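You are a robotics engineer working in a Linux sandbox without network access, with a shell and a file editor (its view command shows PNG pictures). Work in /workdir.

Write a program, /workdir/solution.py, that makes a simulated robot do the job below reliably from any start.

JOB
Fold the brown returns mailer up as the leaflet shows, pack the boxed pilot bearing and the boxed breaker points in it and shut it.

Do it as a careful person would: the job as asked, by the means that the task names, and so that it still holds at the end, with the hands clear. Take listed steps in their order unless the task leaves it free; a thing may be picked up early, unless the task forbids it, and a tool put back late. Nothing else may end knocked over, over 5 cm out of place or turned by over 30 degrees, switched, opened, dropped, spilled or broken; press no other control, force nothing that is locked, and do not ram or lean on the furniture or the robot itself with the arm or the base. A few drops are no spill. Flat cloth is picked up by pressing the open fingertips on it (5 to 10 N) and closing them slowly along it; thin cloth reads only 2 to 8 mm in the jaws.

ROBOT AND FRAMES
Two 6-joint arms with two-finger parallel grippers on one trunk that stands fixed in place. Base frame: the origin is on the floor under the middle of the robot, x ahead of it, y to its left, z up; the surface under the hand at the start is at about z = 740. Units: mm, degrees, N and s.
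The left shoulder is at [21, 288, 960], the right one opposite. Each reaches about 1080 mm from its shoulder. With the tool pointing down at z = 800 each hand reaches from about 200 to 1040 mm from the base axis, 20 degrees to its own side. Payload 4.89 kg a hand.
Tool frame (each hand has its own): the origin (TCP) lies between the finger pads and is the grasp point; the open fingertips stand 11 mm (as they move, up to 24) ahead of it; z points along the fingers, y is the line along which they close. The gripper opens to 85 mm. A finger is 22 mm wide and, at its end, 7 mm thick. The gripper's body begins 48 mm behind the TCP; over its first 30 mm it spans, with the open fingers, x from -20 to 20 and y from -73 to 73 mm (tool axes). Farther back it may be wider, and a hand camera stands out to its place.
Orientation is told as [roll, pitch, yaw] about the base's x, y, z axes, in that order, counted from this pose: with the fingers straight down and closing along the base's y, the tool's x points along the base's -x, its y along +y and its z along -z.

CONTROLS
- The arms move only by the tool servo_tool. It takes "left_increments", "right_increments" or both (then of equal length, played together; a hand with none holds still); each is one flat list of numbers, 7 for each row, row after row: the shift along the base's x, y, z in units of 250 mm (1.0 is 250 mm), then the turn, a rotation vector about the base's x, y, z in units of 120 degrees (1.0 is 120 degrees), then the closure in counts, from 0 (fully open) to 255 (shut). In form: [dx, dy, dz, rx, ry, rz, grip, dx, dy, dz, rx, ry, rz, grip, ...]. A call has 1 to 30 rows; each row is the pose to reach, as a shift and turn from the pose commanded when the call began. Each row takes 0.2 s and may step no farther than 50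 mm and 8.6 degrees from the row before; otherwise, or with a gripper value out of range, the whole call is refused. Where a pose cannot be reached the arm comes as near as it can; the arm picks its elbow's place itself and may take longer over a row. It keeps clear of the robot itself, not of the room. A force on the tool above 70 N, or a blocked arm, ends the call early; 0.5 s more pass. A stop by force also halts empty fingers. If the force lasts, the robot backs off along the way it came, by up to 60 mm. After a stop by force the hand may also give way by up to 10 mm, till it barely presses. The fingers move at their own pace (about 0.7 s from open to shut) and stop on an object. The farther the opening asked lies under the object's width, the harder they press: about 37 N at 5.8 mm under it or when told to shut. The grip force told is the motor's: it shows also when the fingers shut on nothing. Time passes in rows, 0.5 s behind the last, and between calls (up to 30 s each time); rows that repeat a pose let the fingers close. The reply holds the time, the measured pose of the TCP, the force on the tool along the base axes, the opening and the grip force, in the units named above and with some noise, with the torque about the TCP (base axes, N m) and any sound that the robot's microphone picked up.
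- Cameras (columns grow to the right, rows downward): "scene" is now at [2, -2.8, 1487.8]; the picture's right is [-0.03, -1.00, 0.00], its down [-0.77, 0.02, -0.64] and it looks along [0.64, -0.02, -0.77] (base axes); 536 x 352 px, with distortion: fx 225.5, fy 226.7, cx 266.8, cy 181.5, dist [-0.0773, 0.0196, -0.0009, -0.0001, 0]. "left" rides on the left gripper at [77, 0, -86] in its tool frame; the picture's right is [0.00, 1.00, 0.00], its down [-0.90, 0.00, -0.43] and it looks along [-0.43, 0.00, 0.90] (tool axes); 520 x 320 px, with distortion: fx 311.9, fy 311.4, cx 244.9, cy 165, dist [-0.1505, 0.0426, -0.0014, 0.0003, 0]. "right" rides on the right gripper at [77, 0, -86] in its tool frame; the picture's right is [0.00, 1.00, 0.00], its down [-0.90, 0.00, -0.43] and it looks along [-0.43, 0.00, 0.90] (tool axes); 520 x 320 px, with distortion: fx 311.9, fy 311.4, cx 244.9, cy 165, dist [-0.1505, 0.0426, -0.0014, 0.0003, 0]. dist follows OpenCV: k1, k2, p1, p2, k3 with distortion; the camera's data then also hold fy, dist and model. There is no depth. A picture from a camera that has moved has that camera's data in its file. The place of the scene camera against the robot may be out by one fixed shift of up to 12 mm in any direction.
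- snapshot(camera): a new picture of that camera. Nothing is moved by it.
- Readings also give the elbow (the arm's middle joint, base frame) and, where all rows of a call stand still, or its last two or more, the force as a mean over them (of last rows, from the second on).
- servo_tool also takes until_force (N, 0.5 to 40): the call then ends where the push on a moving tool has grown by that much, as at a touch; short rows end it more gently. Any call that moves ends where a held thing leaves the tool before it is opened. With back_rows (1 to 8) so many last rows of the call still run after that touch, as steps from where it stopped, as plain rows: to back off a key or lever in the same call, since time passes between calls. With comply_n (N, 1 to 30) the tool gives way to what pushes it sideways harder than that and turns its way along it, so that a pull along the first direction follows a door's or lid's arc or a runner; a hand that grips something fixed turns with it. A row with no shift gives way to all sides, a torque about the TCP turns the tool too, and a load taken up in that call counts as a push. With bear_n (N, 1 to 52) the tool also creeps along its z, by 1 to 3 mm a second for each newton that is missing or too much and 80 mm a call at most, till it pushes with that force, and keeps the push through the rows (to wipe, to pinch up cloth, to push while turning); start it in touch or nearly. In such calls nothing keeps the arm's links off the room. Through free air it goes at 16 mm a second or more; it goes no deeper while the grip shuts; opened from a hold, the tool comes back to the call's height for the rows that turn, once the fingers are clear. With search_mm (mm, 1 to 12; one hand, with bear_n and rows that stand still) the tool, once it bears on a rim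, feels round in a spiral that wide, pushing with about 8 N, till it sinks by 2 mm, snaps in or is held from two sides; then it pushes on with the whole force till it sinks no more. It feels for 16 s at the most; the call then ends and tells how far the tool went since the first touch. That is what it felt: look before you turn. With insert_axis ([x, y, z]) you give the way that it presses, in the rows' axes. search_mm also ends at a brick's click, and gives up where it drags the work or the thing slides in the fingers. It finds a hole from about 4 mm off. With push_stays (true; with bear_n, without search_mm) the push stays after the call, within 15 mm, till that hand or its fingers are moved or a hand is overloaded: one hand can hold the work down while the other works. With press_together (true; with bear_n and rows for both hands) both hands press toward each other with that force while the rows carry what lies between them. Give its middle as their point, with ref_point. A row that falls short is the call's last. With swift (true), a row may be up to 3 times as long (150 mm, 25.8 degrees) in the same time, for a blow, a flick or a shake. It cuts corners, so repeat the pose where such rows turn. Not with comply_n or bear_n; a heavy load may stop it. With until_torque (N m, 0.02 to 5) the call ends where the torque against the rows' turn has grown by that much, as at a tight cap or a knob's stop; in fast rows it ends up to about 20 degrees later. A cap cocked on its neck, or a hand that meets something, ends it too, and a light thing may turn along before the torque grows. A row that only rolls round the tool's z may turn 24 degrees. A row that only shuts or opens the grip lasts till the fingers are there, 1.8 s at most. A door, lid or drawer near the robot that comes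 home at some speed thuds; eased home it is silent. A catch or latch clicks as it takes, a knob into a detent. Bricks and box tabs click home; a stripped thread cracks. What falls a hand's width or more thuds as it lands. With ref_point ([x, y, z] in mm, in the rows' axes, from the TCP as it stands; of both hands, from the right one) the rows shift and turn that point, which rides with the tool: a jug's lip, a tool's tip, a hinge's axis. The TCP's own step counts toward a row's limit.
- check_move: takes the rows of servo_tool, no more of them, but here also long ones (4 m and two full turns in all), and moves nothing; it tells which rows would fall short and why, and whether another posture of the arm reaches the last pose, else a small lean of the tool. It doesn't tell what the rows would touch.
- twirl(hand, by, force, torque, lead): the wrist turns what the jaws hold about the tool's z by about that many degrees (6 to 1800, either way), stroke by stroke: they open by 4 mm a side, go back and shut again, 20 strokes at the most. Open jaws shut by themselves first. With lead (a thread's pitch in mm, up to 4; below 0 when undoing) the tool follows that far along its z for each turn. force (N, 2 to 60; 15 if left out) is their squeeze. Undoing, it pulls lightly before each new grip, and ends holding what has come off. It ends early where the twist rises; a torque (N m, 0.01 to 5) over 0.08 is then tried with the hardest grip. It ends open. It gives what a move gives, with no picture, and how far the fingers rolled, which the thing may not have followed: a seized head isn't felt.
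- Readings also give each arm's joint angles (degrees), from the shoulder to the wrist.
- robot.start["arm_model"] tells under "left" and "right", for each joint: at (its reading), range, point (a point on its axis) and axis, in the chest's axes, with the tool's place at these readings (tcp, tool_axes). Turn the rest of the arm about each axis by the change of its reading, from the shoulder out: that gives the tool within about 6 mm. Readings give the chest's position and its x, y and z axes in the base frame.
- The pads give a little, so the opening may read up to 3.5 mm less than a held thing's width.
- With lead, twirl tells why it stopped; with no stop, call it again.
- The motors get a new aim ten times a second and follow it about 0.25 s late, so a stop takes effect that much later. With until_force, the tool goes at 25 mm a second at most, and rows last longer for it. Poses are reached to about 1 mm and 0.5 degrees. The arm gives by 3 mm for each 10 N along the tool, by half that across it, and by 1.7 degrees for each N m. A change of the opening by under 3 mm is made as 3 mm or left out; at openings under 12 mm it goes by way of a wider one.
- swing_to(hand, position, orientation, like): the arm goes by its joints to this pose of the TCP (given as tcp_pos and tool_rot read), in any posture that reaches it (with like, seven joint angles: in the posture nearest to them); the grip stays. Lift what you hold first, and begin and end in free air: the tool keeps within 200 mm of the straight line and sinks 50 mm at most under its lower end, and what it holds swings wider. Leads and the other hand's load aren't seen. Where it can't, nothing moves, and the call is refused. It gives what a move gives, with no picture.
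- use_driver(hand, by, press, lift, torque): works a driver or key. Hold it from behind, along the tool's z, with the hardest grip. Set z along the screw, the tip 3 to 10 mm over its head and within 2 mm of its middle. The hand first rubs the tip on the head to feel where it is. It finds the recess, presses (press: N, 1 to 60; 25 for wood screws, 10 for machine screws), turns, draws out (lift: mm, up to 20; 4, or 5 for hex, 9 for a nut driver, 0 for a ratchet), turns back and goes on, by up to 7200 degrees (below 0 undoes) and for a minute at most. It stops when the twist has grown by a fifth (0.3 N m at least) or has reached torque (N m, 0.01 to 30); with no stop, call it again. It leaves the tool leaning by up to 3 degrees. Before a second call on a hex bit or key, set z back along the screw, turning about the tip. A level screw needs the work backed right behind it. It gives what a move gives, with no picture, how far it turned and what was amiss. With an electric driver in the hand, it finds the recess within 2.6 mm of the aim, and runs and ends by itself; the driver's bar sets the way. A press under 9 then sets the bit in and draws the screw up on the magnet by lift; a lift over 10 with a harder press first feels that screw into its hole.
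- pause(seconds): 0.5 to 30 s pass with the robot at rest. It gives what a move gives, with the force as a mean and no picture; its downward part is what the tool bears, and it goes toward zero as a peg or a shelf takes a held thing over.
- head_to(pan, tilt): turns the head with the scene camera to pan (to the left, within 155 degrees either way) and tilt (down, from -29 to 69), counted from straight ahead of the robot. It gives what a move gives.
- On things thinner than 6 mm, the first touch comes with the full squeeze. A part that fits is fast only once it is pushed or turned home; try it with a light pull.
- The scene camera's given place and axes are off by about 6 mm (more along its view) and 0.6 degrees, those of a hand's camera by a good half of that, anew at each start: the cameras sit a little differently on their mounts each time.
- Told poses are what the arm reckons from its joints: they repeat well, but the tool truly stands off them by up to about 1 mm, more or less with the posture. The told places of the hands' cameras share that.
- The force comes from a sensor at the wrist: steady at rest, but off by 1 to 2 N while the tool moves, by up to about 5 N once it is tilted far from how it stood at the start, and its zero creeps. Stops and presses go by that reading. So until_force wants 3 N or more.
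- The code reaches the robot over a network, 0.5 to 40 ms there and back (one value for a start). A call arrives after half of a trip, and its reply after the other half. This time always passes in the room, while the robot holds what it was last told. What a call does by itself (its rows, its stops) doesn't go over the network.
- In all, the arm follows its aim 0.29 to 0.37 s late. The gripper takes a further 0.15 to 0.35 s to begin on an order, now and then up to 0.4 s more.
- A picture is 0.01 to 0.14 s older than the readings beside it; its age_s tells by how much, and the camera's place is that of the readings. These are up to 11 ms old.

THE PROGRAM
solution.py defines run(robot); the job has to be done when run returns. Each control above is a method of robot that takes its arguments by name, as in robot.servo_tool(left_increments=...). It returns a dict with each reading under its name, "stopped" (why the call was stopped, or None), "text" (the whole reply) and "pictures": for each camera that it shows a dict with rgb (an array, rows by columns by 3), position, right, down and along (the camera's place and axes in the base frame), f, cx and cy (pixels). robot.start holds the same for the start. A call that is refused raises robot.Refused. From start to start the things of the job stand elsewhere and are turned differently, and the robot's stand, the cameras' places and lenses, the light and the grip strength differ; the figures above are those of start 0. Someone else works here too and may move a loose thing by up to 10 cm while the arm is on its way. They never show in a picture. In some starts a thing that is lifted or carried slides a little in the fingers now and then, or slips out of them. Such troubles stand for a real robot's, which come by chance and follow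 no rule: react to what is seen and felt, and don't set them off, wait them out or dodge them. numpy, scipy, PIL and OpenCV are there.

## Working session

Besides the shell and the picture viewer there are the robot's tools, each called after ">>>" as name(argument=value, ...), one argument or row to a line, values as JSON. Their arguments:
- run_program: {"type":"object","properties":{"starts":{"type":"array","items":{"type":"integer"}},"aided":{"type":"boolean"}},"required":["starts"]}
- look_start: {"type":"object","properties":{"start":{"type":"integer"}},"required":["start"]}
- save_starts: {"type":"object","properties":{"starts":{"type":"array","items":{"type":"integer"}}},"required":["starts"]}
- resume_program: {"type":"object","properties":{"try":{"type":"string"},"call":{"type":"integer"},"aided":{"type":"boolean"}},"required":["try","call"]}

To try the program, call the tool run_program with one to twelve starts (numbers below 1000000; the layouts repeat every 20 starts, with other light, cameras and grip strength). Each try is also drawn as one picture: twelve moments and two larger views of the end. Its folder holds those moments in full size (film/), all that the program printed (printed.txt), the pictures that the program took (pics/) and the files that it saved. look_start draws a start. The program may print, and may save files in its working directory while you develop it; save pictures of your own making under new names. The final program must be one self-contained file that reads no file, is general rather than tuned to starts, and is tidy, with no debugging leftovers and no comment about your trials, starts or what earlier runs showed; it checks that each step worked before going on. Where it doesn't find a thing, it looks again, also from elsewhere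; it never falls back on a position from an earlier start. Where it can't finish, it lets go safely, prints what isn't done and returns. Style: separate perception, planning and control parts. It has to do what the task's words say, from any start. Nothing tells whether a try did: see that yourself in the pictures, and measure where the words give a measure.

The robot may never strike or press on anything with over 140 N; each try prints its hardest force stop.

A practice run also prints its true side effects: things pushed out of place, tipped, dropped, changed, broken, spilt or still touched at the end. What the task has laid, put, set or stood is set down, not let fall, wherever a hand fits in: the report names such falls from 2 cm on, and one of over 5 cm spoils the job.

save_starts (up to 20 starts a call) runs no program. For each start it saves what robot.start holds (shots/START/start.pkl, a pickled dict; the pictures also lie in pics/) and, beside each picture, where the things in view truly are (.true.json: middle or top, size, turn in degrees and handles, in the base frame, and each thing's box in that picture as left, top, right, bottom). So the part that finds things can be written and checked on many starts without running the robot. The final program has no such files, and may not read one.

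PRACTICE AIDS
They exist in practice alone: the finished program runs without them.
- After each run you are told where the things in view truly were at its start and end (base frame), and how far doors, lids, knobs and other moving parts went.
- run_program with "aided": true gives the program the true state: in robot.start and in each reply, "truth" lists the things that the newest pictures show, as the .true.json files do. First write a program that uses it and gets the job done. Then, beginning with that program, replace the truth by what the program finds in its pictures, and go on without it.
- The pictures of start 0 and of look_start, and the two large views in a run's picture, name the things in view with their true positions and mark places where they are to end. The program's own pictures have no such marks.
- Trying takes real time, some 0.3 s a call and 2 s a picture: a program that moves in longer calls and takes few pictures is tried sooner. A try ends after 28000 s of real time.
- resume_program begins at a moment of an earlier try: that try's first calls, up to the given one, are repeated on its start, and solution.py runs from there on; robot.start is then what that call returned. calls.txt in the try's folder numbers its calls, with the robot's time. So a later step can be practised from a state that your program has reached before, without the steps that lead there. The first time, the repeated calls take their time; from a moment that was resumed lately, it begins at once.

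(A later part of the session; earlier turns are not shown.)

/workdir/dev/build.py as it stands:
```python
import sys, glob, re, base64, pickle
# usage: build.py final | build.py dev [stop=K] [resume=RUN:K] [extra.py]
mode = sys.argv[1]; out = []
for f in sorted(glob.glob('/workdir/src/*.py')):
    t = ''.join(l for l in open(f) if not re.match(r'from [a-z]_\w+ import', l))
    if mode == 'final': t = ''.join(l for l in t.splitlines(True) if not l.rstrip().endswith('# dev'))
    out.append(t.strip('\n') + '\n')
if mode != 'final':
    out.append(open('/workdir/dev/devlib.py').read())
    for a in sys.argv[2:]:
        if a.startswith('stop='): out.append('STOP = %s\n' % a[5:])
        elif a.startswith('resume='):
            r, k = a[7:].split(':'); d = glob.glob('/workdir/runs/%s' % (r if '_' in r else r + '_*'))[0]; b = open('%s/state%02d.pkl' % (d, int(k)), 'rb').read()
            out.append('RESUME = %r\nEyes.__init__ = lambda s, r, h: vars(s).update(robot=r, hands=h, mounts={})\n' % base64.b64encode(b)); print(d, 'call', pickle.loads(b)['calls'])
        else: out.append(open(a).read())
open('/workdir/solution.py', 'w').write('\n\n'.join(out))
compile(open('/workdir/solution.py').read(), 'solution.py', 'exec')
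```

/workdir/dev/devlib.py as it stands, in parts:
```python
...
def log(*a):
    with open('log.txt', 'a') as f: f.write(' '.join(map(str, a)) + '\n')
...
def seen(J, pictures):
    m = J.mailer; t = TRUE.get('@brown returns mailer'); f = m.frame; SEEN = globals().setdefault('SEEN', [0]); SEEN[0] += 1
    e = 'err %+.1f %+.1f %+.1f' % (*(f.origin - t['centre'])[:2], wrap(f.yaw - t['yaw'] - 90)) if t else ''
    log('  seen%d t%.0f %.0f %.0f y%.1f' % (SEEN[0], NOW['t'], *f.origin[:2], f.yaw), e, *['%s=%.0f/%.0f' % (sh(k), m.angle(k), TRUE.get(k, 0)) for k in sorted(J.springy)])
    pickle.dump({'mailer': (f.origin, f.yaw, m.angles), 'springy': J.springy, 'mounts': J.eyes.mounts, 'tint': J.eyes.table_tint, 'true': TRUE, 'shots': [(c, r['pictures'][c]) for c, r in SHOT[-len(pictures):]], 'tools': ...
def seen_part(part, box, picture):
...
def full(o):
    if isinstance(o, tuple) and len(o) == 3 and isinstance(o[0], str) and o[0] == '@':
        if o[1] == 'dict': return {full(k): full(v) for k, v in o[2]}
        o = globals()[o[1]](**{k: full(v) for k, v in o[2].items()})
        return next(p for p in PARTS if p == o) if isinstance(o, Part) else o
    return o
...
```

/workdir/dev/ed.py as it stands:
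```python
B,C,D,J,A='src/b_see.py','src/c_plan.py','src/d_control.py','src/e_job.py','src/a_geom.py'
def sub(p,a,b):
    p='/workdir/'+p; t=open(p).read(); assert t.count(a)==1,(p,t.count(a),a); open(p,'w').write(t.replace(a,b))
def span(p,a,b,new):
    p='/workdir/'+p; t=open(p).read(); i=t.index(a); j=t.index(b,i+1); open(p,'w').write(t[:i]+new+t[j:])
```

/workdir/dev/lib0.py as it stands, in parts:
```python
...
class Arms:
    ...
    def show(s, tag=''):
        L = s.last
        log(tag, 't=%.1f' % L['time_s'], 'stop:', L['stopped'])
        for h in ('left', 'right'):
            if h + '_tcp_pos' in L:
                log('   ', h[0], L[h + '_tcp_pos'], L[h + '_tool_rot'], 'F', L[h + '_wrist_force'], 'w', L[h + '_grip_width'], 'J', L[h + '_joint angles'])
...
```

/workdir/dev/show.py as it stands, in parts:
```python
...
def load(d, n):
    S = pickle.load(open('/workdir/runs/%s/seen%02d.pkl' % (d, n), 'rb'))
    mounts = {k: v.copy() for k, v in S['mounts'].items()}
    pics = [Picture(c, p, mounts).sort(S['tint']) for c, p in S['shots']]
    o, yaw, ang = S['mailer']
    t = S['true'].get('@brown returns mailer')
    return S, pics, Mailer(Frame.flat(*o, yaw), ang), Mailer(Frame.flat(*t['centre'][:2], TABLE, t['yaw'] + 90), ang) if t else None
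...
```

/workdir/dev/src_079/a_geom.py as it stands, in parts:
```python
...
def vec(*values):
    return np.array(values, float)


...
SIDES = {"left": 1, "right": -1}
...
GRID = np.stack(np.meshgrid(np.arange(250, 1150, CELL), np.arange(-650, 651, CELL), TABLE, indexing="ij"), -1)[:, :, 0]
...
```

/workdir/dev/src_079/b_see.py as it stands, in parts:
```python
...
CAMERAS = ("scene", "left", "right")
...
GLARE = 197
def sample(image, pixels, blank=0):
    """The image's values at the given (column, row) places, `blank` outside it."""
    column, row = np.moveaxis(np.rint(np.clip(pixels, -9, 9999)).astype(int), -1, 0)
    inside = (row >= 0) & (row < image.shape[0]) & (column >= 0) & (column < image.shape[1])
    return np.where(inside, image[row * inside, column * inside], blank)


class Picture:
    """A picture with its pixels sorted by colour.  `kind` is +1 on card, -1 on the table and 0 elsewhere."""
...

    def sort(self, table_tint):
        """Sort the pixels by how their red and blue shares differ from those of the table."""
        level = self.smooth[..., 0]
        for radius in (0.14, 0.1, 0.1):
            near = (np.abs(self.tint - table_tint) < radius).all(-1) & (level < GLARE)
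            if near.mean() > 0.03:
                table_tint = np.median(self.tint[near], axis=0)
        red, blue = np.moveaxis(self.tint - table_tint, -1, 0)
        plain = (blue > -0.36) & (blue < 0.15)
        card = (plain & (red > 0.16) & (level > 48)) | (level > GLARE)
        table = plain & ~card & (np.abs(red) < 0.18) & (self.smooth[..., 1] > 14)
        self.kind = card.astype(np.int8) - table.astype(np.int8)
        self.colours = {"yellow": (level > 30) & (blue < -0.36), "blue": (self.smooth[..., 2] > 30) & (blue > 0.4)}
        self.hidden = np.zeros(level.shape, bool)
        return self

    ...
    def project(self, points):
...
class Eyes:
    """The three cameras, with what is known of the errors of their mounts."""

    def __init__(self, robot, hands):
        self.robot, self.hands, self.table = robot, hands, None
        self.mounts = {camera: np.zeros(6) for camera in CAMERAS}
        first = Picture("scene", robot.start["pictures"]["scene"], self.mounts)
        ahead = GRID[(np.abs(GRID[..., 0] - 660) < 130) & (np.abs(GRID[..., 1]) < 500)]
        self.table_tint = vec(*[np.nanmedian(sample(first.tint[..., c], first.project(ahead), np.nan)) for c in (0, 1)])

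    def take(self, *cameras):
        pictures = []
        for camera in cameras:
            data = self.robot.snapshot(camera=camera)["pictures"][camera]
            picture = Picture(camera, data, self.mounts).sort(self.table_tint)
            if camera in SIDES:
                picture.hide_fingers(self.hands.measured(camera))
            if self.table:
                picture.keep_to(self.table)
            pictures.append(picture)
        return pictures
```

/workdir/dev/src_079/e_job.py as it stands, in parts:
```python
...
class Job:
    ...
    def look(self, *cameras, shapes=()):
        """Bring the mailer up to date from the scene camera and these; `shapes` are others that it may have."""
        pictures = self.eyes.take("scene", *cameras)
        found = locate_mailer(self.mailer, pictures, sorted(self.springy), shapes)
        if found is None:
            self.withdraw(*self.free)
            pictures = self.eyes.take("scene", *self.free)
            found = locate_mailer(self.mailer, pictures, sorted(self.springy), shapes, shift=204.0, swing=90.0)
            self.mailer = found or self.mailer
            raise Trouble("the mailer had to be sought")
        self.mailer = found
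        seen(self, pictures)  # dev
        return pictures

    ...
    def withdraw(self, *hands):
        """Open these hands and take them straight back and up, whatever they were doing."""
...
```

View /tmp/m.png

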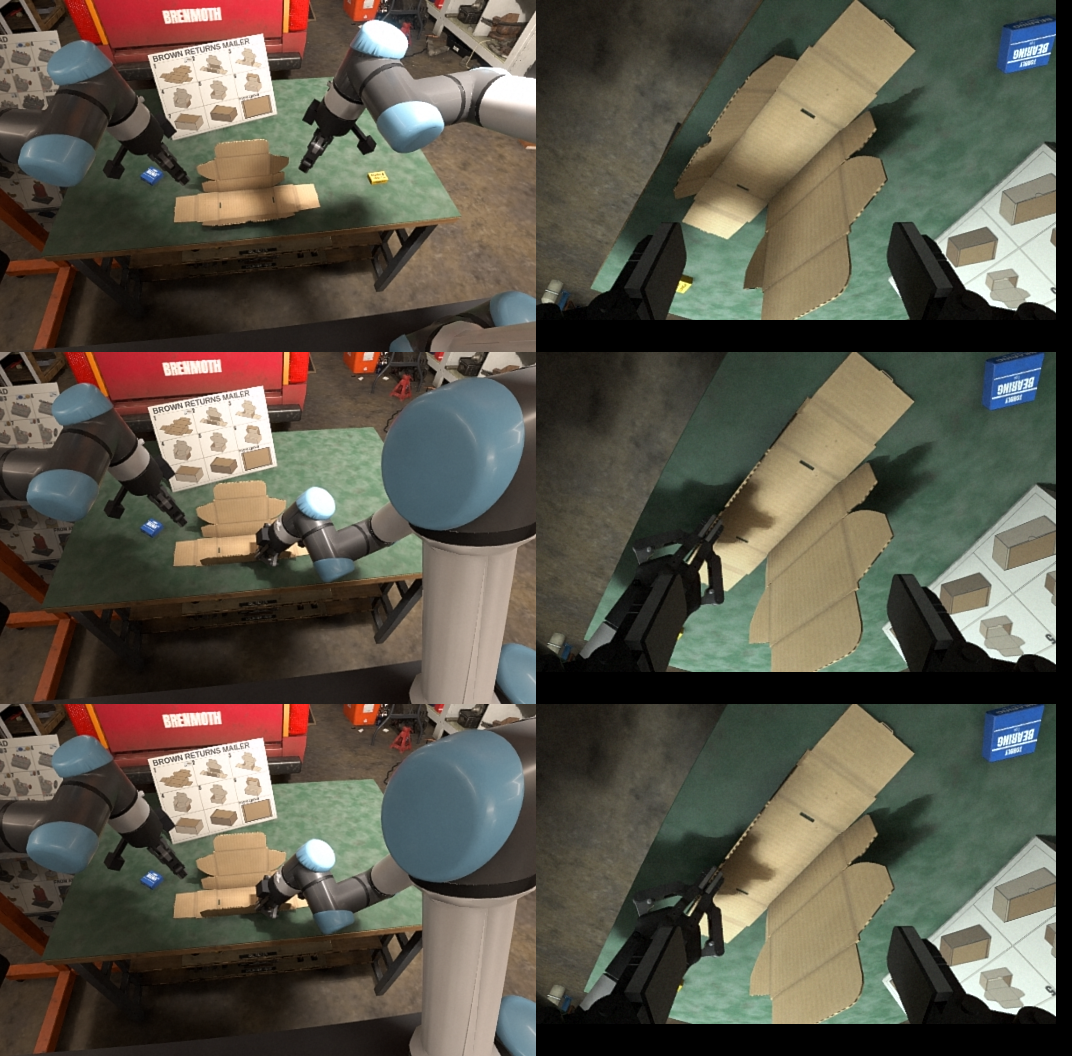

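```bash
cd /workdir && python3 - <<'E'
import sys
sys.path.insert(0,'dev')
from ed import *
sub(J,'''        if found is None:
            self.withdraw(*self.free)''','''        if found is None:
            log('  NOT FOUND'); seen(self, pictures)  # dev
            self.withdraw(*self.free)''')
E
python3 dev/build.py dev stop=5; sed -n '/def raise_front/,/def fold_ears/p' src/e_job.py
```

```text
    def raise_front(self):
        hands = self.hands

        def plan():
            return edge_lift(self.mailer, "front", WALL, 30, 1, 80, 8)

        self.straighten()
        aimed = self.mailer
        pin = pin_pose(aimed, "left", (5, 20))
        hands.move({"left": [pin.moved(60 * EZ), pin.moved(8 * EZ)], "right": [plan().beside.moved(110 * EZ)]})
        hands.go("left", pin.moved(-15 * EZ), step=8, settle=2)
        self.look("right", shapes=self.sprung("front", 60))
        expect(self.mailer.frame.near(aimed.frame, 12, 5), "the mailer was moved")
        if self.mailer.angle("front") < 25:
            self.lift_edge("right", plan(), 13.0 + 1.5 * self.failures)
            self.note({"front": 35})
            hands.go("right", hands.pose["right"].backed(8))
        self.grip_front("right", 48)
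        hands.go("left", pin.moved(30 * EZ), pin.backed(130))
        self.bend_front(80)

    def raise_back(self):
        """Raise the back wall by its ear, and fold it so far over that it springs back to upright."""
        hands, ear = self.hands, "left back ear"
        if "back" in self.springy:
            self.let_go()
            self.watch("left", "right", shapes=self.sprung("back", 95))
        if self.mailer.angle("back") < 30:
            self.lift_back()
        else:
            grip = back_ear_grip(self.mailer, "left", self.mailer.angle("back"), self.mailer.angle(ear), 30)
            hands.go("left", grip.backed(60).moved(vec(0, 40, 60)), grip.backed(50))
            hands.enter("left", grip)
            hands.jaws(SHUT, "left")
            expect(self.gripping("left"), "the back ear was missed")
        mailer = self.mailer
        hands.go("left", *[overfold_grip(mailer, "left", a) for a in sweep(mailer.angle("back"), 140, 5)])
        hands.go("left", *[overfold_grip(mailer, "left", a) for a in sweep(140, 164, 2)])
        hands.wait(8)
        st(self, 'over')  # dev
        hands.go("left", *[overfold_grip(mailer, "left", a) for a in sweep(164, 96, 5)])
        hands.jaws(30, "left")
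        hands.go("left", hands.pose["left"].backed(60), hands.pose["left"].backed(60).moved(vec(0, 40, 110)))
        self.note({"back": 93, "front": 37, ear: -8, "right back ear": -28, "lid": 0})
        self.watch("left", "right")
        expect(self.mailer.angle("back") > 88, "the back wall leans backward")

    def lift_back(self):
        """Lift the left back ear off the table, grip it and raise the back wall by it."""
        hands, ear = self.hands, "left back ear"

        def plan():
            return edge_lift(self.mailer, ear, EAR, -25, 1, 75, 9)

        self.hold("right", 80)
        self.carry(stations(self.table)[1])
        hands.go("left", plan().beside.moved(110 * EZ), settle=1)
        self.look("left", shapes=self.sprung(ear, 60))
        if self.mailer.angle(ear) < 25:
            self.lift_edge("left", plan(), 9.5 + 1.5 * self.failures)
            self.note({ear: 35})
        mailer = self.mailer
        closing = [back_ear_grip(mailer, "left", 0, *values) for values in ((52, 40), (56, 26), (60, 10))]
        hands.go("left", hands.pose["left"].backed(15), closing[0].backed(45))
        hands.go("left", closing[0].backed(15), closing[1].backed(6), closing[2], step=8)
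        hands.jaws(SHUT, "left")
        st(self, 'ear grip')  # dev
        expect(self.gripping("left"), "the back ear was missed")
        hands.go("left", *[back_ear_grip(mailer, "left", a, 60 * (1 - ramp(a, 10, 90))) for a in sweep(0, 96, 6)])
        st(self, 'wall up')  # dev
        self.note({"back": 96, ear: 0})
        self.bend_front(60)
        self.let_go()
        hands.go("right", hands.pose["right"].moved(vec(0, -130, 30)), watch_pose(mailer, "right"))
        expect(self.gripping("left"), "the back ear slipped out")

    def fold_ears(self, side):
```

>>> run_program(
  starts=[200],
  aided=true,
)

```text
start 200: the program ran to its end; ended at 179 s after 132 calls; force stops 0; side effects: none; picture: runs/080_start200/film.png
truly, at the start (base frame, mm): brown returns mailer middle [596.0, -83.0, 741.0], turned -93.0 degrees; boxed pilot bearing middle [670.0, 227.0, 749.0], turned -128.0 degrees; brown returns mailer inside top [600.0, -83.0, 743.0], turned -93.0 degrees; boxed breaker points middle [590.0, -372.0, 749.0], turned -87.0 degrees; brown returns mailer left inner wall middle [606.0, 106.0, 741.0], turned to -0.0 degrees (shut 90.0, open 0.0); brown returns mailer left wall top middle [604.0, 72.0, 741.0], turned to -0.0 degrees (shut 90.0, open 0.0); brown returns mailer right inner wall middle [586.0, -271.0, 741.0], turned to -0.0 degrees (shut 90.0, open 0.0); brown returns mailer right wall top middle [587.0, -237.0, 741.0], turned to -0.0 degrees (shut 90.0, open 0.0); brown returns mailer left outer wall middle [602.0, 37.0, 741.0], turned to -0.0 degrees (shut 90.0, open 0.0); brown returns mailer left back ear middle [683.0, 20.0, 741.0], turned to 0.0 degrees (shut 90.0, open 0.0); brown returns mailer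 right outer wall middle [589.0, -203.0, 741.0], turned to -0.0 degrees (shut 90.0, open 0.0); brown returns mailer left lid wing middle [765.0, 8.0, 741.0], turned to 0.0 degrees (shut 90.0, open 0.0); brown returns mailer right front ear middle [508.0, -186.0, 741.0], turned to -0.0 degrees (shut 90.0, open 0.0); brown returns mailer right back ear middle [671.0, -194.0, 741.0], turned to 0.0 degrees (shut 90.0, open 0.0); brown returns mailer left front ear middle [520.0, 29.0, 741.0], turned to -0.0 degrees (shut 90.0, open 0.0); brown returns mailer right lid wing middle [754.0, -191.0, 741.0], turned to 0.0 degrees (shut 90.0, open 0.0)
truly, at the end (base frame, mm): brown returns mailer middle [585.0, 0.0, 741.0], turned -88.0 degrees; boxed pilot bearing middle [681.0, 305.0, 749.0], turned -128.0 degrees; brown returns mailer inside top [589.0, 0.0, 743.0], turned -88.0 degrees; boxed breaker points middle [590.0, -435.0, 749.0], turned -87.0 degrees; brown returns mailer left lid wing middle [639.0, 103.0, 854.0], turned to 1.0 degrees (shut 90.0, open 0.0); brown returns mailer right lid wing middle [647.0, -97.0, 854.0], turned to 0.1 degrees (shut 90.0, open 0.0); brown returns mailer tuck flap middle [647.0, 3.0, 932.0], turned to -0.0 degrees (shut 90.0, open 0.0); brown returns mailer left front ear middle [508.0, 105.0, 763.0], turned to 0.3 degrees (shut 90.0, open 0.0); brown returns mailer right front ear middle [516.0, -110.0, 763.0], turned to 0.1 degrees (shut 90.0, open 0.0); brown returns mailer lid middle [643.0, 3.0, 854.0], turned to 0.7 degrees (shut 90.0, open 0.0); brown returns mailer left wall top middle [579.0, 155.0, 742.0], turned to 0.8 degrees (shut 90.0, open 0.0); brown returns mailer left inner wall middle [577.0, 189.0, 742.0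], turned to 0.8 degrees (shut 90.0, open 0.0); brown returns mailer left back ear middle [637.0, 110.0, 771.0], turned to -9.1 degrees (shut 90.0, open 0.0); brown returns mailer left outer wall middle [580.0, 120.0, 742.0], turned to 0.0 degrees (shut 90.0, open 0.0); brown returns mailer right wall top middle [590.0, -154.0, 742.0], turned to 0.4 degrees (shut 90.0, open 0.0); brown returns mailer front wall middle [511.0, -3.0, 764.0], turned to 45.4 degrees (shut 90.0, open 0.0)
truly, parts that move: brown returns mailer left inner wall turns from 90 (shut) to 0 (open) degrees: -0 at the start, -0 to 0.8 on the way, 0.8 at the end; brown returns mailer left wall top turns from 90 (shut) to 0 (open) degrees: -0 at the start, -0 to 5.3 on the way, 0.8 at the end; brown returns mailer right inner wall turns from 90 (shut) to 0 (open) degrees: -0 at the start, -0 to 0.2 on the way, 0.2 at the end; brown returns mailer right wall top turns from 90 (shut) to 0 (open) degrees: -0 at the start, -0 to 0.6 on the way, 0.4 at the end; brown returns mailer left outer wall turns from 90 (shut) to 0 (open) degrees: -0 at the start, -0 to 4.8 on the way, 0 at the end; brown returns mailer left back ear turns from 90 (shut) to 0 (open) degrees: 0 at the start, -50.1 to 73.4 on the way, -9.1 at the end; brown returns mailer right outer wall turns from 90 (shut) to 0 (open) degrees: -0 at the start, -0.7 to 0.5 on the way, 0 at the end; brown returns mailer left lid wing turns from 90 (shut) to 0 (open) degrees: 0 at the start, 0 to 1 on the way, 1 at the end
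Could not fold the left ears in: the mailer had to be sought
Could not fold the left ears in: the mailer had to be sought
Could not fold the left ears in: the mailer had to be sought
Could not fold the left ears in: the mailer had to be sought
Not done: fold the left ears in; fold the right ears in; roll the right side in; roll the left side in; pack the boxed breaker points; pack the boxed pilot bearing; fold the right wing in; fold the left wing in; tuck the lid in
```

```bash
cd /workdir && cat runs/080_start200/log.txt | cut -c1-200 | tail -50
```

```text
      share 0.96 [(187, 14), (102, 1), (88, 1)]
  seen4 t0 564 1 y-0.4 err -0.4 -0.9 +0.6
      share 0.79 [(105, 41), (57, 3)]
  seen5 t0 564 2 y-0.4 err -0.1 +0.1 +0.6
  bite 1.8  t65 L[-3,2,33] w86.0 R[-12,-1,4] w62.8 | 566 2 741 y0 t0
  bite 0.8  t66 L[-3,2,33] w86.0 R[-13,-1,4] w62.8 | 566 2 741 y0 t0
  bite 0.8  t68 L[-3,1,33] w86.0 R[-13,-1,2] w62.8 | 566 2 741 y0 t0
  lifted    t73 L[4,1,30] w86.0 R[-13,-3,-2] w63.2 front=68 | 568 2 741 y0 t0
  holding   t82 L[-3,2,32] w86.0 R[5,-2,0] w3.2 front=46 | 568 2 741 y0 t0
== 3 raise the back wall (call 65)
      share 0.91 [(178, 26), (115, 3)]
  seen6 t0 542 -2 y0.1 err -1.7 +0.3 +0.1
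  bite -0.2 t94 L[4,10,2] w62.0 R[-2,-7,8] w3.2 front=80 | 541 -5 741 y-1 t0
  lifted    t98 L[-3,4,5] w61.6 R[-2,-6,8] w3.2 Lbe=73 | 541 -5 741 y-1 t0
  ear grip  t106 L[-6,-4,2] w3.2 R[1,0,5] w3.2 Lbe=60 | 542 -2 742 y0 t0
  wall up   t110 L[-3,1,3] w3.2 R[1,-1,7] w3.2 back=95 Lbe=0 | 542 -2 742 y0 t0
  over      t131 L[-2,2,15] w4.0 R[0,1,0] w84.8 back=154 front=44 Lbe=-50 Louter=5 Rbe=-52 | 531 -2 749 y-3 t5
      share 0.63 [(205, 9), (3, 219), (194, 8)]
  seen7 t0 541 -3 y1.2 err -0.7 +0.3 +0.2 back=94/93 front=43/44 Lbe=-9/-9 lid=-0/1 Rbe=-27/-28
== 4 fold the left ears in (call 92)
      scan {'front': 40} -171
      scan {'front': 40} -171
      share 0.63 [(202, 8), (9, 217), (197, 10)]
  seen8 t0 542 -3 y1.2 err -0.5 +0.1 +0.2 back=94/93 front=43/44 Lbe=-9/-9 lid=-0/1 Rbe=-28/-28
  holding   t151 L[-1,2,2] w85.2 R[2,0,1] w3.2 back=90 front=55 Lbe=-9 Louter=0 Rbe=-28 | 543 -3 741 y1 t0
      share 0.40 [(177, 17), (15, 267)]
  NOT FOUND
  seen9 t0 570 0 y0.0 err -1.0 +0.0 +0.0 back=94/89 Lbe=-9/-9 lid=-0/1 Rbe=-28/-28
      share 0.42 [(175, 16), (22, 261)]
PRINT Could not fold the left ears in: the mailer had to be sought
  TROUBLE the mailer had to be sought t156 L[-1,1,2] w85.2 R[-1,0,6] w3.2 front=74 | 571 0 742 y0 t0
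      share 0.41 [(176, 18), (21, 266)]
  NOT FOUND
  seen10 t0 570 0 y0.0 err -1.0 +0.0 +0.0 back=94/88 Lbe=-9/-9 lid=-0/1 Rbe=-28/-28
      share 0.42 [(179, 18), (25, 262)]
PRINT Could not fold the left ears in: the mailer had to be sought
  TROUBLE the mailer had to be sought t160 L[-1,0,2] w85.2 R[1,0,2] w3.2 | 571 0 741 y0 t0
      share 0.41 [(176, 17), (21, 266)]
  NOT FOUND
  seen11 t0 570 0 y0.0 err -1.0 +0.0 +0.0 back=94/88 Lbe=-9/-9 lid=-0/1 Rbe=-28/-28
      share 0.42 [(176, 16), (20, 251)]
PRINT Could not fold the left ears in: the mailer had to be sought
  TROUBLE the mailer had to be sought t164 L[-1,1,2] w85.2 R[0,0,3] w3.2 | 571 0 742 y0 t0
      share 0.42 [(174, 16), (24, 263)]
  NOT FOUND
  seen12 t0 570 0 y0.0 err -1.0 +0.0 +0.0 back=94/88 Lbe=-9/-9 lid=-0/1 Rbe=-28/-28
      share 0.41 [(178, 17), (22, 270)]
PRINT Could not fold the left ears in: the mailer had to be sought
  TROUBLE the mailer had to be sought t168 L[-1,1,2] w85.2 R[0,-1,3] w3.2 | 571 0 741 y0 t0
PRINT Not done: fold the left ears in; fold the right ears in; roll the right side in; roll the left side in; pack the boxed breaker points; pack the boxed pilot bearing; fold the right wing in; fold 
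```

```bash
cd /workdir && head -24 runs/080_start200/log.txt | cut -c1-200; python3 dev/show.py 080_start200 8
```

```text
== 0 find the mailer and the parts (call 0)
  seen1 t0 594 -83 y-2.9 err -1.8 -0.0 +0.1
      mounts {'scene': [0.5, 7.3, 2.0, 0.8, -0.3, -0.1], 'left': [-0.6, -1.4, -4.5, 0.4, -0.2, -0.2], 'right': [0.9, -3.7, -3.6, -0.3, 0.5, -0.2]}
  yellow by scene 589 -372 y93  err -0.6 -0.5 -0
  blue by scene 667 226 y-37  err -3.0 -0.7 +1
      table 420.0 905.0 (560, 540, 570)
== 1 make room (call 8)
  yellow by right 590 -372 y92  err -0.1 +0.4 -1
  yellow by right 590 -372 y93  err -0.0 +0.2 +0
  picked    t17 L[-1,0,1] w85.2 R[0,0,1] w36.0 | 596 -83 741 y-3 t0
  down      t20 L[-1,0,1] w85.2 R[0,1,1] w36.0 | 596 -83 741 y-3 t0
  yellow by right 590 -435 y92  err -0.2 -0.2 -1
  blue by left 669 227 y52  err -1.4 -0.2 -0
  blue by left 670 227 y52  err -0.5 -0.2 -0
  picked    t34 L[0,0,0] w52.0 R[-1,1,0] w52.0 | 596 -83 741 y-3 t0
  down      t38 L[0,0,1] w52.0 R[0,1,0] w52.0 | 596 -83 741 y-3 t0
  blue by left 679 305 y-38  err -1.6 -0.4 -0
== 2 raise the front wall (call 32)
      share 0.95 [(182, 17), (104, 0), (90, 1)]
  seen2 t0 595 -84 y-2.9 err -0.7 -0.9 +0.1
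  pressed   t47 L[-2,1,9] w0.0 R[-2,0,8] w0.0 | 596 -83 741 y-3 t0
      share 0.94 [(160, 18), (62, 1), (67, 1)]
  seen3 t0 595 -84 y-3.0 err -0.6 -0.5 +0.0
  dragged   t54 L[4,-2,9] w0.0 R[-4,-1,10] w0.0 | 564 2 741 y-1 t0
```

View /tmp/show.png

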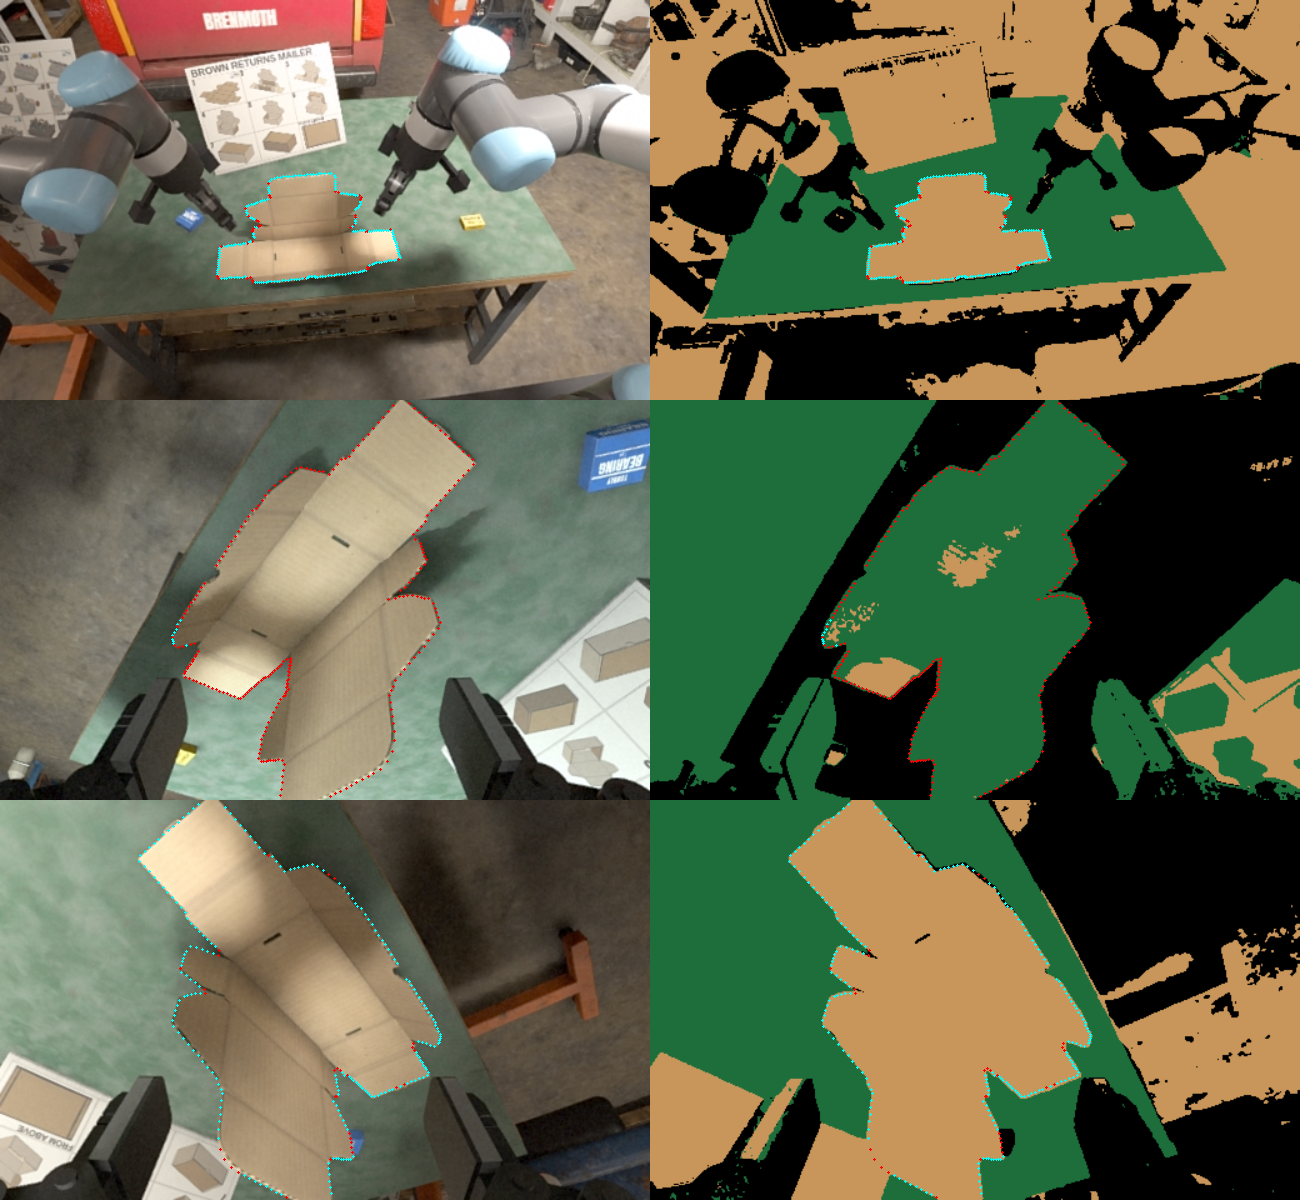

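```bash
cd /workdir && ls runs | wc -l; ls shots | head -50; nproc; cat > dev/tints.py <<'E'
# per-camera table tint from the start pictures, and what each picture's own sort settles on
import sys, glob, json, os, numpy as np, cv2, pickle
sys.path.insert(0, '/workdir/src')
import b_see
from b_see import *
from multiprocessing import Pool
def load(f):
    d = json.load(open(f[:-4] + '.json')); d['rgb'] = cv2.imread(f)[..., ::-1]
    return Picture(os.path.basename(f)[:-4].split('_')[1], d, {c: np.zeros(6) for c in CAMERAS})
ahead = GRID[(np.abs(GRID[..., 0] - 660) < 130) & (np.abs(GRID[..., 1]) < 500)]
def tint_at(p, pts): 
    v = np.stack([sample(p.tint[..., c], p.project(pts), np.nan) for c in (0, 1)], -1); ok = ~np.isnan(v[:, 0])
    return (np.median(v[ok], 0) if ok.any() else np.full(2, np.nan)), ok.sum()
def one(d):
    try:
        s = load(d + '/pics/000_scene.png'); t, _ = tint_at(s, ahead); s.sort(t)
        bare = GRID[sample(s.kind, s.project(GRID)) < 0]
        out = {'d': d, 'scene': t}
        for c in SIDES: out[c] = tint_at(load(d + '/pics/000_%s.png' % c), bare)
        return out
    except Exception as e: return None
if __name__ == '__main__':
    ds = {}
    for d in sorted(glob.glob('/workdir/runs/*_start*') + glob.glob('/workdir/shots/*')):
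        if os.path.exists(d + '/pics/000_left.png'): ds.setdefault(d.split('start')[-1].split('/')[-1], d)
    R = [r for r in Pool(4).map(one, list(ds.values())) if r]
    for r in R: print(r['d'][9:].ljust(22), r['scene'].round(2), *[f"{(r[c][0]-r['scene']).round(2)} n={r[c][1]}" for c in SIDES])
    D = np.array([r[c][0] - r['scene'] for r in R for c in SIDES]); print(len(R), np.nanmean(D, 0), np.nanstd(D, 0), np.nanmin(D, 0), np.nanmax(D, 0), min(r[c][1] for r in R for c in SIDES))
E
python3 dev/tints.py | tail -110
```

```text
133
0
1
10
1001
101
102
103
104
105
106
107
108
109
11
110
12
13
14
15
16
17
18
19
2
221
3
341
4
5
5002
6
7
8
9
2
runs/002_start0        [-0.07 -0.17] [-0.05 -0.01] n=12902 [-0.07 -0.  ] n=10911
runs/050_start10       [-0.12 -0.24] [-0.02  0.03] n=11217 [-0.02  0.08] n=10789
runs/050_start9        [-0.07 -0.22] [0.   0.03] n=13955 [-0.05  0.03] n=10138
runs/053_start101      [-0.15 -0.26] [-0.06  0.05] n=9304 [-0.04  0.06] n=10368
runs/053_start102      [-0.18 -0.22] [0.02 0.01] n=10672 [0.01 0.02] n=10874
runs/053_start103      [-0.1  -0.28] [-0.    0.07] n=7588 [-0.03  0.07] n=13932
runs/053_start104      [-0.15 -0.26] [-0.02  0.05] n=9778 [0.01 0.04] n=10316
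runs/053_start105      [-0.06 -0.26] [-0.02  0.04] n=12043 [-0.03  0.06] n=6273
runs/053_start106      [-0.1  -0.25] [0.   0.01] n=10791 [-0.06  0.05] n=11700
runs/056_start107      [-0.07 -0.24] [ 0.02 -0.02] n=13924 [-0.05  0.03] n=9182
runs/058_start108      [-0.17 -0.21] [0.   0.03] n=11775 [-0.01  0.07] n=8884
runs/058_start111      [-0.07 -0.25] [-0.04  0.04] n=11333 [-0.1   0.08] n=13501
runs/058_start112      [-0.07 -0.27] [-0.    0.03] n=10756 [-0.04  0.04] n=10359
runs/058_start113      [-0.11 -0.19] [ 0.05 -0.04] n=9964 [-0.02  0.  ] n=9506
runs/058_start114      [-0.15 -0.19] [ 0.07 -0.07] n=8518 [-0.01 -0.  ] n=14107
runs/060_start115      [-0.11 -0.23] [-0.01  0.  ] n=9743 [-0.03  0.02] n=11780
runs/060_start116      [-0.12 -0.23] [0.   0.01] n=9658 [-0.02  0.  ] n=9928
runs/061_start117      [-0.08 -0.27] [-0.05  0.06] n=9286 [-0.05  0.05] n=7230
runs/061_start118      [-0.12 -0.21] [0.03 0.  ] n=11364 [-0.02  0.01] n=10485
runs/061_start119      [-0.15 -0.21] [-0.    0.01] n=10987 [-0.02  0.01] n=9691
runs/061_start120      [-0.12 -0.24] [ 0.02 -0.  ] n=13517 [-0.01 -0.01] n=9534
runs/061_start129      [-0.14 -0.22] [ 0.01 -0.  ] n=11399 [-0.   -0.01] n=11992
runs/061_start130      [-0.12 -0.25] [ 0.08 -0.03] n=12669 [-0.05  0.05] n=3211
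runs/070_start140      [-0.06 -0.27] [-0.03  0.06] n=14197 [-0.05  0.03] n=9479
runs/070_start141      [-0.09 -0.24] [-0.05  0.04] n=9937 [-0.09  0.08] n=12203
runs/070_start142      [-0.1  -0.19] [-0.03  0.06] n=8735 [-0.05  0.06] n=9067
runs/070_start143      [-0.1  -0.26] [ 0.04 -0.01] n=6387 [-0.02  0.06] n=14625
runs/070_start144      [-0.12 -0.28] [ 0.04 -0.02] n=10515 [0.02 0.01] n=11524
runs/070_start145      [-0.09 -0.29] [-0.05  0.1 ] n=10492 [-0.05  0.1 ] n=13059
runs/070_start146      [-0.14 -0.26] [-0.03 -0.02] n=10370 [-0.    0.02] n=13031
runs/070_start147      [-0.12 -0.25] [0.04 0.02] n=10965 [-0.03  0.09] n=12544
runs/071_start148      [-0.1  -0.25] [-0.01  0.01] n=13768 [-0.03  0.02] n=7398
runs/071_start149      [-0.07 -0.26] [-0.03  0.07] n=10943 [-0.05  0.09] n=12320
runs/071_start150      [-0.1  -0.22] [-0.04  0.05] n=12394 [-0.04  0.05] n=8112
runs/071_start151      [-0.14 -0.17] [ 0.01 -0.  ] n=9260 [0.01 0.02] n=14575
runs/071_start152      [-0.2  -0.19] [ 0.13 -0.09] n=10285 [0.06 0.  ] n=12273
runs/071_start153      [-0.12 -0.22] [-0.    0.01] n=13621 [-0.03 -0.02] n=10814
runs/071_start154      [-0.12 -0.22] [0.01 0.  ] n=13809 [ 0.03 -0.  ] n=11584
runs/071_start155      [-0.15 -0.23] [-0.06  0.03] n=12701 [-0.02  0.01] n=13920
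runs/071_start156      [-0.13 -0.23] [-0.02  0.02] n=8235 [-0.03  0.03] n=11172
runs/071_start157      [-0.13 -0.28] [0.01 0.03] n=9842 [-0.09  0.07] n=9379
runs/071_start158      [-0.12 -0.24] [0.01 0.02] n=12724 [-0.03  0.03] n=10228
runs/071_start159      [-0.09 -0.24] [-0.   -0.02] n=9118 [-0.07  0.05] n=11893
runs/078_start160      [-0.09 -0.29] [-0.07  0.08] n=8937 [-0.09  0.11] n=11389
runs/078_start161      [-0.08 -0.22] [-0.03  0.06] n=11480 [-0.01  0.05] n=8355
runs/078_start162      [-0.13 -0.22] [0.   0.03] n=10004 [0.   0.04] n=13664
runs/078_start163      [-0.13 -0.25] [-0.01  0.05] n=6855 [0.   0.06] n=14574
runs/079_start200      [-0.09 -0.24] [-0.15  0.07] n=9039 [-0.08  0.02] n=10337
runs/079_start201      [-0.1  -0.24] [0.01 0.03] n=8023 [0.   0.03] n=9357
runs/079_start202      [-0.16 -0.16] [-0.    0.01] n=12220 [-0.02  0.04] n=12192
runs/079_start203      [-0.14 -0.2 ] [ 0.1  -0.06] n=6185 [ 0.04 -0.02] n=10477
runs/079_start204      [-0.1  -0.26] [0.03 0.  ] n=9584 [-0.04  0.06] n=10693
runs/079_start205      [-0.09 -0.25] [-0.03  0.06] n=14444 [-0.07  0.1 ] n=9280
runs/079_start206      [-0.16 -0.21] [0.04 0.  ] n=10109 [0.01 0.04] n=11235
runs/079_start207      [-0.11 -0.24] [-0.07  0.04] n=10138 [-0.05  0.01] n=13133
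runs/079_start208      [-0.05 -0.26] [-0.06  0.04] n=10828 [-0.11  0.11] n=6248
runs/079_start209      [-0.15 -0.19] [-0.01 -0.03] n=12215 [-0.05 -0.01] n=11889
runs/079_start210      [-0.14 -0.21] [-0.02  0.04] n=9045 [-0.04  0.09] n=12769
runs/079_start211      [-0.1  -0.25] [0.02 0.03] n=7648 [-0.01  0.04] n=9082
shots/1                [-0.13 -0.2 ] [0.02 0.01] n=9340 [-0.04  0.07] n=9996
shots/1001             [-0.13 -0.23] [-0.02  0.01] n=9820 [-0.04  0.04] n=13234
shots/109              [-0.09 -0.19] [-0.07  0.08] n=10541 [-0.1   0.11] n=12179
shots/11               [-0.01 -0.3 ] [-0.14  0.11] n=7395 [-0.16  0.11] n=8321
shots/110              [-0.06 -0.28] [-0.02  0.03] n=9836 [-0.07  0.07] n=11049
shots/12               [-0.13 -0.23] [ 0.02 -0.  ] n=7011 [0.02 0.03] n=12458
shots/13               [-0.14 -0.25] [-0.04  0.03] n=9893 [-0.02  0.02] n=8649
shots/14               [-0.09 -0.27] [-0.08  0.05] n=9493 [-0.08  0.05] n=13573
shots/15               [-0.09 -0.28] [-0.03  0.06] n=8468 [-0.03  0.06] n=9453
shots/16               [-0.11 -0.19] [ 0.03 -0.02] n=10529 [0.   0.03] n=12113
shots/17               [-0.11 -0.25] [-0.    0.06] n=11000 [-0.01  0.04] n=8370
shots/18               [-0.1  -0.21] [-0. -0.] n=10395 [-0.06  0.04] n=12739
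shots/19               [-0.17 -0.27] [0.04 0.02] n=8890 [0.01 0.05] n=10278
shots/2                [-0.13 -0.23] [0.   0.02] n=12041 [-0.02  0.03] n=9322
shots/221              [-0.05 -0.33] [-0.07  0.07] n=8873 [-0.05  0.08] n=12447
shots/3                [-0.09 -0.27] [0.   0.04] n=5993 [-0.03  0.07] n=8780
shots/341              [-0.09 -0.27] [-0.04  0.07] n=11561 [-0.05  0.04] n=8838
shots/4                [-0.13 -0.24] [-0.02  0.02] n=10255 [0.01 0.02] n=11791
shots/5                [-0.09 -0.23] [-0.02  0.04] n=14658 [-0.03  0.  ] n=10939
shots/5002             [-0.11 -0.24] [0.   0.02] n=11824 [-0.02  0.05] n=13742
shots/6                [-0.11 -0.23] [0.   0.02] n=7191 [0.01 0.03] n=12506
shots/7                [-0.13 -0.19] [-0.   -0.01] n=11080 [-0.01  0.02] n=10725
shots/8                [-0.07 -0.29] [-0.04  0.07] n=8982 [-0.08  0.09] n=10295
82 [-0.0204999   0.03244257] [0.04128303 0.03558109] [-0.15781832 -0.09111619] [0.13487864 0.11229229] 3211
```

```bash
cd /workdir && cat > dev/tints2.py <<'E'
# drift of each picture's table tint from its camera's start tint
import sys; sys.path.insert(0, '/workdir/dev')
from tints import *
def settle(p, t, radii):
    level = p.smooth[..., 0]; share = 0
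    for r in radii:
        near = (np.abs(p.tint - t) < r).all(-1) & (level < GLARE); share = near.mean()
        if share > 0.03: t = np.median(p.tint[near], axis=0)
    return t, share
def two(d):
    s = load(d + '/pics/000_scene.png'); t0, _ = tint_at(s, ahead); s.sort(t0)
    bare = GRID[sample(s.kind, s.project(GRID)) < 0]
    T = {c: tint_at(load(d + '/pics/000_%s.png' % c), bare)[0] for c in CAMERAS}
    out = []
    for f in sorted(glob.glob(d + '/pics/*.png'))[::2]:
        p = load(f)
        old, _ = settle(p, t0, (0.14, 0.1, 0.1)); new, share = settle(p, T[p.camera], (0.1, 0.1, 0.1))
        out.append((f[14:], *(old - T[p.camera]), *(new - T[p.camera]), share))
    return out
if __name__ == '__main__':
    ds = [d for d in sorted(glob.glob('/workdir/runs/07[0189]_start*'))]
    R = sum(Pool(2).map(two, ds), []); pickle.dump(R, open('/tmp/tints.pkl', 'wb'))
    A = np.array([r[1:] for r in R]); print(len(A)); print(np.percentile(A, [0, 0.5, 5, 50, 95, 99.5, 100], axis=0).round(3))
    for i in np.argsort(-np.abs(A[:, :2] - A[:, 2:4]).max(1))[:25]: print(R[i][0], A[i].round(2))
    print()
    for i in np.argsort(-np.abs(A[:, 2:4]).max(1))[:12]: print(R[i][0], A[i].round(2))
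E
time python3 dev/tints2.py
```

```text
1368
[[-0.06  -0.07  -0.06  -0.07   0.057]
 [-0.036 -0.053 -0.036 -0.052  0.062]
 [-0.024 -0.021 -0.024 -0.021  0.085]
 [-0.001  0.002 -0.001  0.002  0.322]
 [ 0.023  0.028  0.023  0.028  0.785]
 [ 0.047  0.047  0.046  0.046  0.858]
 [ 0.283  0.063  0.054  0.063  0.882]]
079_start200/pics/114_left.png [ 0.28  0.01 -0.01  0.01  0.32]
071_start156/pics/028_right.png [ 0.01 -0.07  0.01 -0.05  0.13]
079_start211/pics/050_right.png [0.04 0.03 0.04 0.04 0.23]
070_start141/pics/048_scene.png [ 0.01 -0.03  0.01 -0.03  0.1 ]
071_start152/pics/032_left.png [0.   0.05 0.01 0.04 0.19]
078_start160/pics/014_right.png [ 0.02 -0.    0.02  0.    0.65]
079_start201/pics/014_right.png [ 0.01 -0.01  0.01 -0.01  0.67]
070_start141/pics/187_scene.png [ 0.01 -0.02  0.01 -0.01  0.13]
070_start141/pics/122_scene.png [ 0.01 -0.01  0.01 -0.01  0.12]
070_start145/pics/050_scene.png [-0.    0.01 -0.    0.01  0.12]
070_start141/pics/080_scene.png [ 0.01 -0.03  0.01 -0.02  0.12]
070_start145/pics/038_scene.png [-0.    0.   -0.    0.01  0.12]
070_start143/pics/014_right.png [ 0.01 -0.01  0.01 -0.01  0.73]
078_start160/pics/211_right.png [ 0.   -0.01  0.   -0.01  0.4 ]
070_start141/pics/050_right.png [ 0.05 -0.04  0.05 -0.04  0.34]
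078_start161/pics/014_right.png [ 0.01 -0.    0.01 -0.    0.71]
070_start141/pics/108_scene.png [ 0.   -0.    0.    0.    0.13]
071_start153/pics/014_right.png [ 0.02 -0.03  0.02 -0.03  0.61]
079_start206/pics/049_scene.png [ 0.   -0.01  0.   -0.01  0.12]
070_start140/pics/013_right.png [0.02 0.01 0.02 0.01 0.57]
071_start151/pics/051_right.png [0.03 0.02 0.03 0.02 0.3 ]
078_start160/pics/124_scene.png [0.01 0.   0.   0.   0.07]
071_start149/pics/185_scene.png [-0.01  0.02 -0.01  0.02  0.09]
070_start145/pics/209_right.png [ 0.01 -0.01  0.01 -0.01  0.68]
070_start141/pics/138_scene.png [ 0.01 -0.02  0.01 -0.02  0.14]

071_start149/pics/018_right.png [ 0.05 -0.07  0.05 -0.07  0.17]
079_start210/pics/057_right.png [ 0.04 -0.07  0.04 -0.07  0.09]
071_start149/pics/030_right.png [ 0.03 -0.06  0.03 -0.06  0.17]
070_start143/pics/169_left.png [-0.06  0.06 -0.06  0.06  0.39]
079_start209/pics/018_right.png [ 0.05 -0.06  0.05 -0.06  0.14]
071_start154/pics/049_right.png [ 0.01 -0.06  0.01 -0.06  0.19]
079_start210/pics/033_left.png [-0.01  0.06 -0.01  0.06  0.3 ]
079_start210/pics/137_left.png [-0.01  0.06 -0.01  0.06  0.41]
078_start162/pics/056_right.png [ 0.01 -0.05  0.01 -0.05  0.24]
079_start208/pics/057_right.png [ 0.05 -0.03  0.05 -0.03  0.1 ]
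079_start209/pics/030_right.png [ 0.02 -0.05  0.02 -0.05  0.15]
071_start157/pics/066_right.png [ 0.03 -0.05  0.03 -0.05  0.08]
real	0m40.030s
user	1m6.308s
sys	0m2.663s
```

```bash
cd /workdir && python3 - <<'E'
import sys
sys.path.insert(0,'dev')
from ed import *
sub(B,'''    def sort(self, table_tint):
        """Sort the pixels by how their red and blue shares differ from those of the table."""
        level = self.smooth[..., 0]
        for radius in (0.14, 0.1, 0.1):
            near = (np.abs(self.tint - table_tint) < radius).all(-1) & (level < GLARE)
''','''    def tint_at(self, points):
        """The usual tint of those of the points that are in view."""
        pixels = self.project(points)
        return vec(*[np.nanmedian(sample(self.tint[..., share], pixels, np.nan)) for share in (0, 1)])

    def sort(self, table_tint):
        """Sort the pixels by how their red and blue shares differ from those of the table."""
        level = self.smooth[..., 0]
        for _ in range(2):
            near = (np.abs(self.tint - table_tint) < 0.1).all(-1) & (level < GLARE)
''')
sub(B,'''    """The three cameras, with what is known of the errors of their mounts."""''','''    """The three cameras, with the errors of their mounts and the tint in which each sees the table."""''')
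sub(B,'''        first = Picture("scene", robot.start["pictures"]["scene"], self.mounts)
        ahead = GRID[(np.abs(GRID[..., 0] - 660) < 130) & (np.abs(GRID[..., 1]) < 500)]
        self.table_tint = vec(*[np.nanmedian(sample(first.tint[..., c], first.project(ahead), np.nan)) for c in (0, 1)])
''','''        first = {camera: Picture(camera, robot.start["pictures"][camera], self.mounts) for camera in CAMERAS}
        scene, ahead = first["scene"], GRID[(np.abs(GRID[..., 0] - 660) < 130) & (np.abs(GRID[..., 1]) < 500)]
        bare = GRID[sample(scene.sort(scene.tint_at(ahead)).kind, scene.project(GRID)) < 0]
        self.table_tints = {camera: picture.tint_at(bare) for camera, picture in first.items()}
''')
sub(B,'.sort(self.table_tint)','.sort(self.table_tints[camera])')
s=open('dev/devlib.py').read().replace('J.eyes.table_tint','J.eyes.table_tints'); open('dev/devlib.py','w').write(s)
s=open('dev/show.py').read().replace(".sort(S['tint'])",".sort(S['tint'][c] if isinstance(S['tint'], dict) else S['tint'])"); open('dev/show.py','w').write(s)
E
grep -n "table_tint\b" src/*.py dev/devlib.py
python3 dev/build.py dev; grep -h "share" runs/07[018]_start*/log.txt | awk '{print $2}' | sort -n | head -30 | tr '\n' ' '; grep -h "share" runs/07[018]_start*/log.txt | wc -l; grep "share 0\.[567]" runs/07[018]_start*/log.txt | sort -k3 | head -30
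```

```text
src/b_see.py:37:    def sort(self, table_tint):
src/b_see.py:41:            near = (np.abs(self.tint - table_tint) < 0.1).all(-1) & (level < GLARE)
src/b_see.py:43:                table_tint = np.median(self.tint[near], axis=0)
src/b_see.py:44:        red, blue = np.moveaxis(self.tint - table_tint, -1, 0)
0.52 0.54 0.55 0.66 0.72 0.72 0.72 0.72 0.72 0.74 0.74 0.74 0.75 0.75 0.75 0.76 0.78 0.79 0.80 0.80 0.80 0.80 0.80 0.81 0.81 0.81 0.81 0.81 0.81 0.81 551
runs/070_start142/log.txt:      share 0.52 [(61, 33), (139, 9), (37, 108), (68, 132)]
runs/070_start142/log.txt:      share 0.54 [(66, 33), (141, 5), (36, 107), (72, 120)]
runs/070_start142/log.txt:      share 0.55 [(65, 36), (142, 7), (37, 96), (69, 116)]
runs/071_start149/log.txt:      share 0.66 [(102, 78), (53, 3)]
runs/071_start154/log.txt:      share 0.72 [(104, 62), (58, 2)]
runs/070_start145/log.txt:      share 0.72 [(108, 62), (56, 1)]
runs/070_start146/log.txt:      share 0.72 [(49, 32), (81, 44), (93, 69), (191, 20)]
runs/070_start141/log.txt:      share 0.72 [(90, 55), (53, 1)]
runs/078_start160/log.txt:      share 0.72 [(96, 58), (55, 2)]
runs/071_start159/log.txt:      share 0.74 [(100, 53), (55, 2)]
runs/071_start158/log.txt:      share 0.74 [(103, 56), (56, 1)]
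runs/070_start143/log.txt:      share 0.74 [(88, 19), (133, 19), (112, 34), (78, 71)]
runs/070_start147/log.txt:      share 0.75 [(108, 55), (57, 0)]
runs/071_start151/log.txt:      share 0.75 [(182, 75), (194, 50)]
runs/078_start161/log.txt:      share 0.75 [(96, 50), (56, 1)]
runs/071_start149/log.txt:      share 0.76 [(181, 78), (198, 43)]
runs/071_start151/log.txt:      share 0.78 [(112, 47), (60, 2)]
runs/071_start156/log.txt:      share 0.79 [(103, 39), (54, 2)]
```

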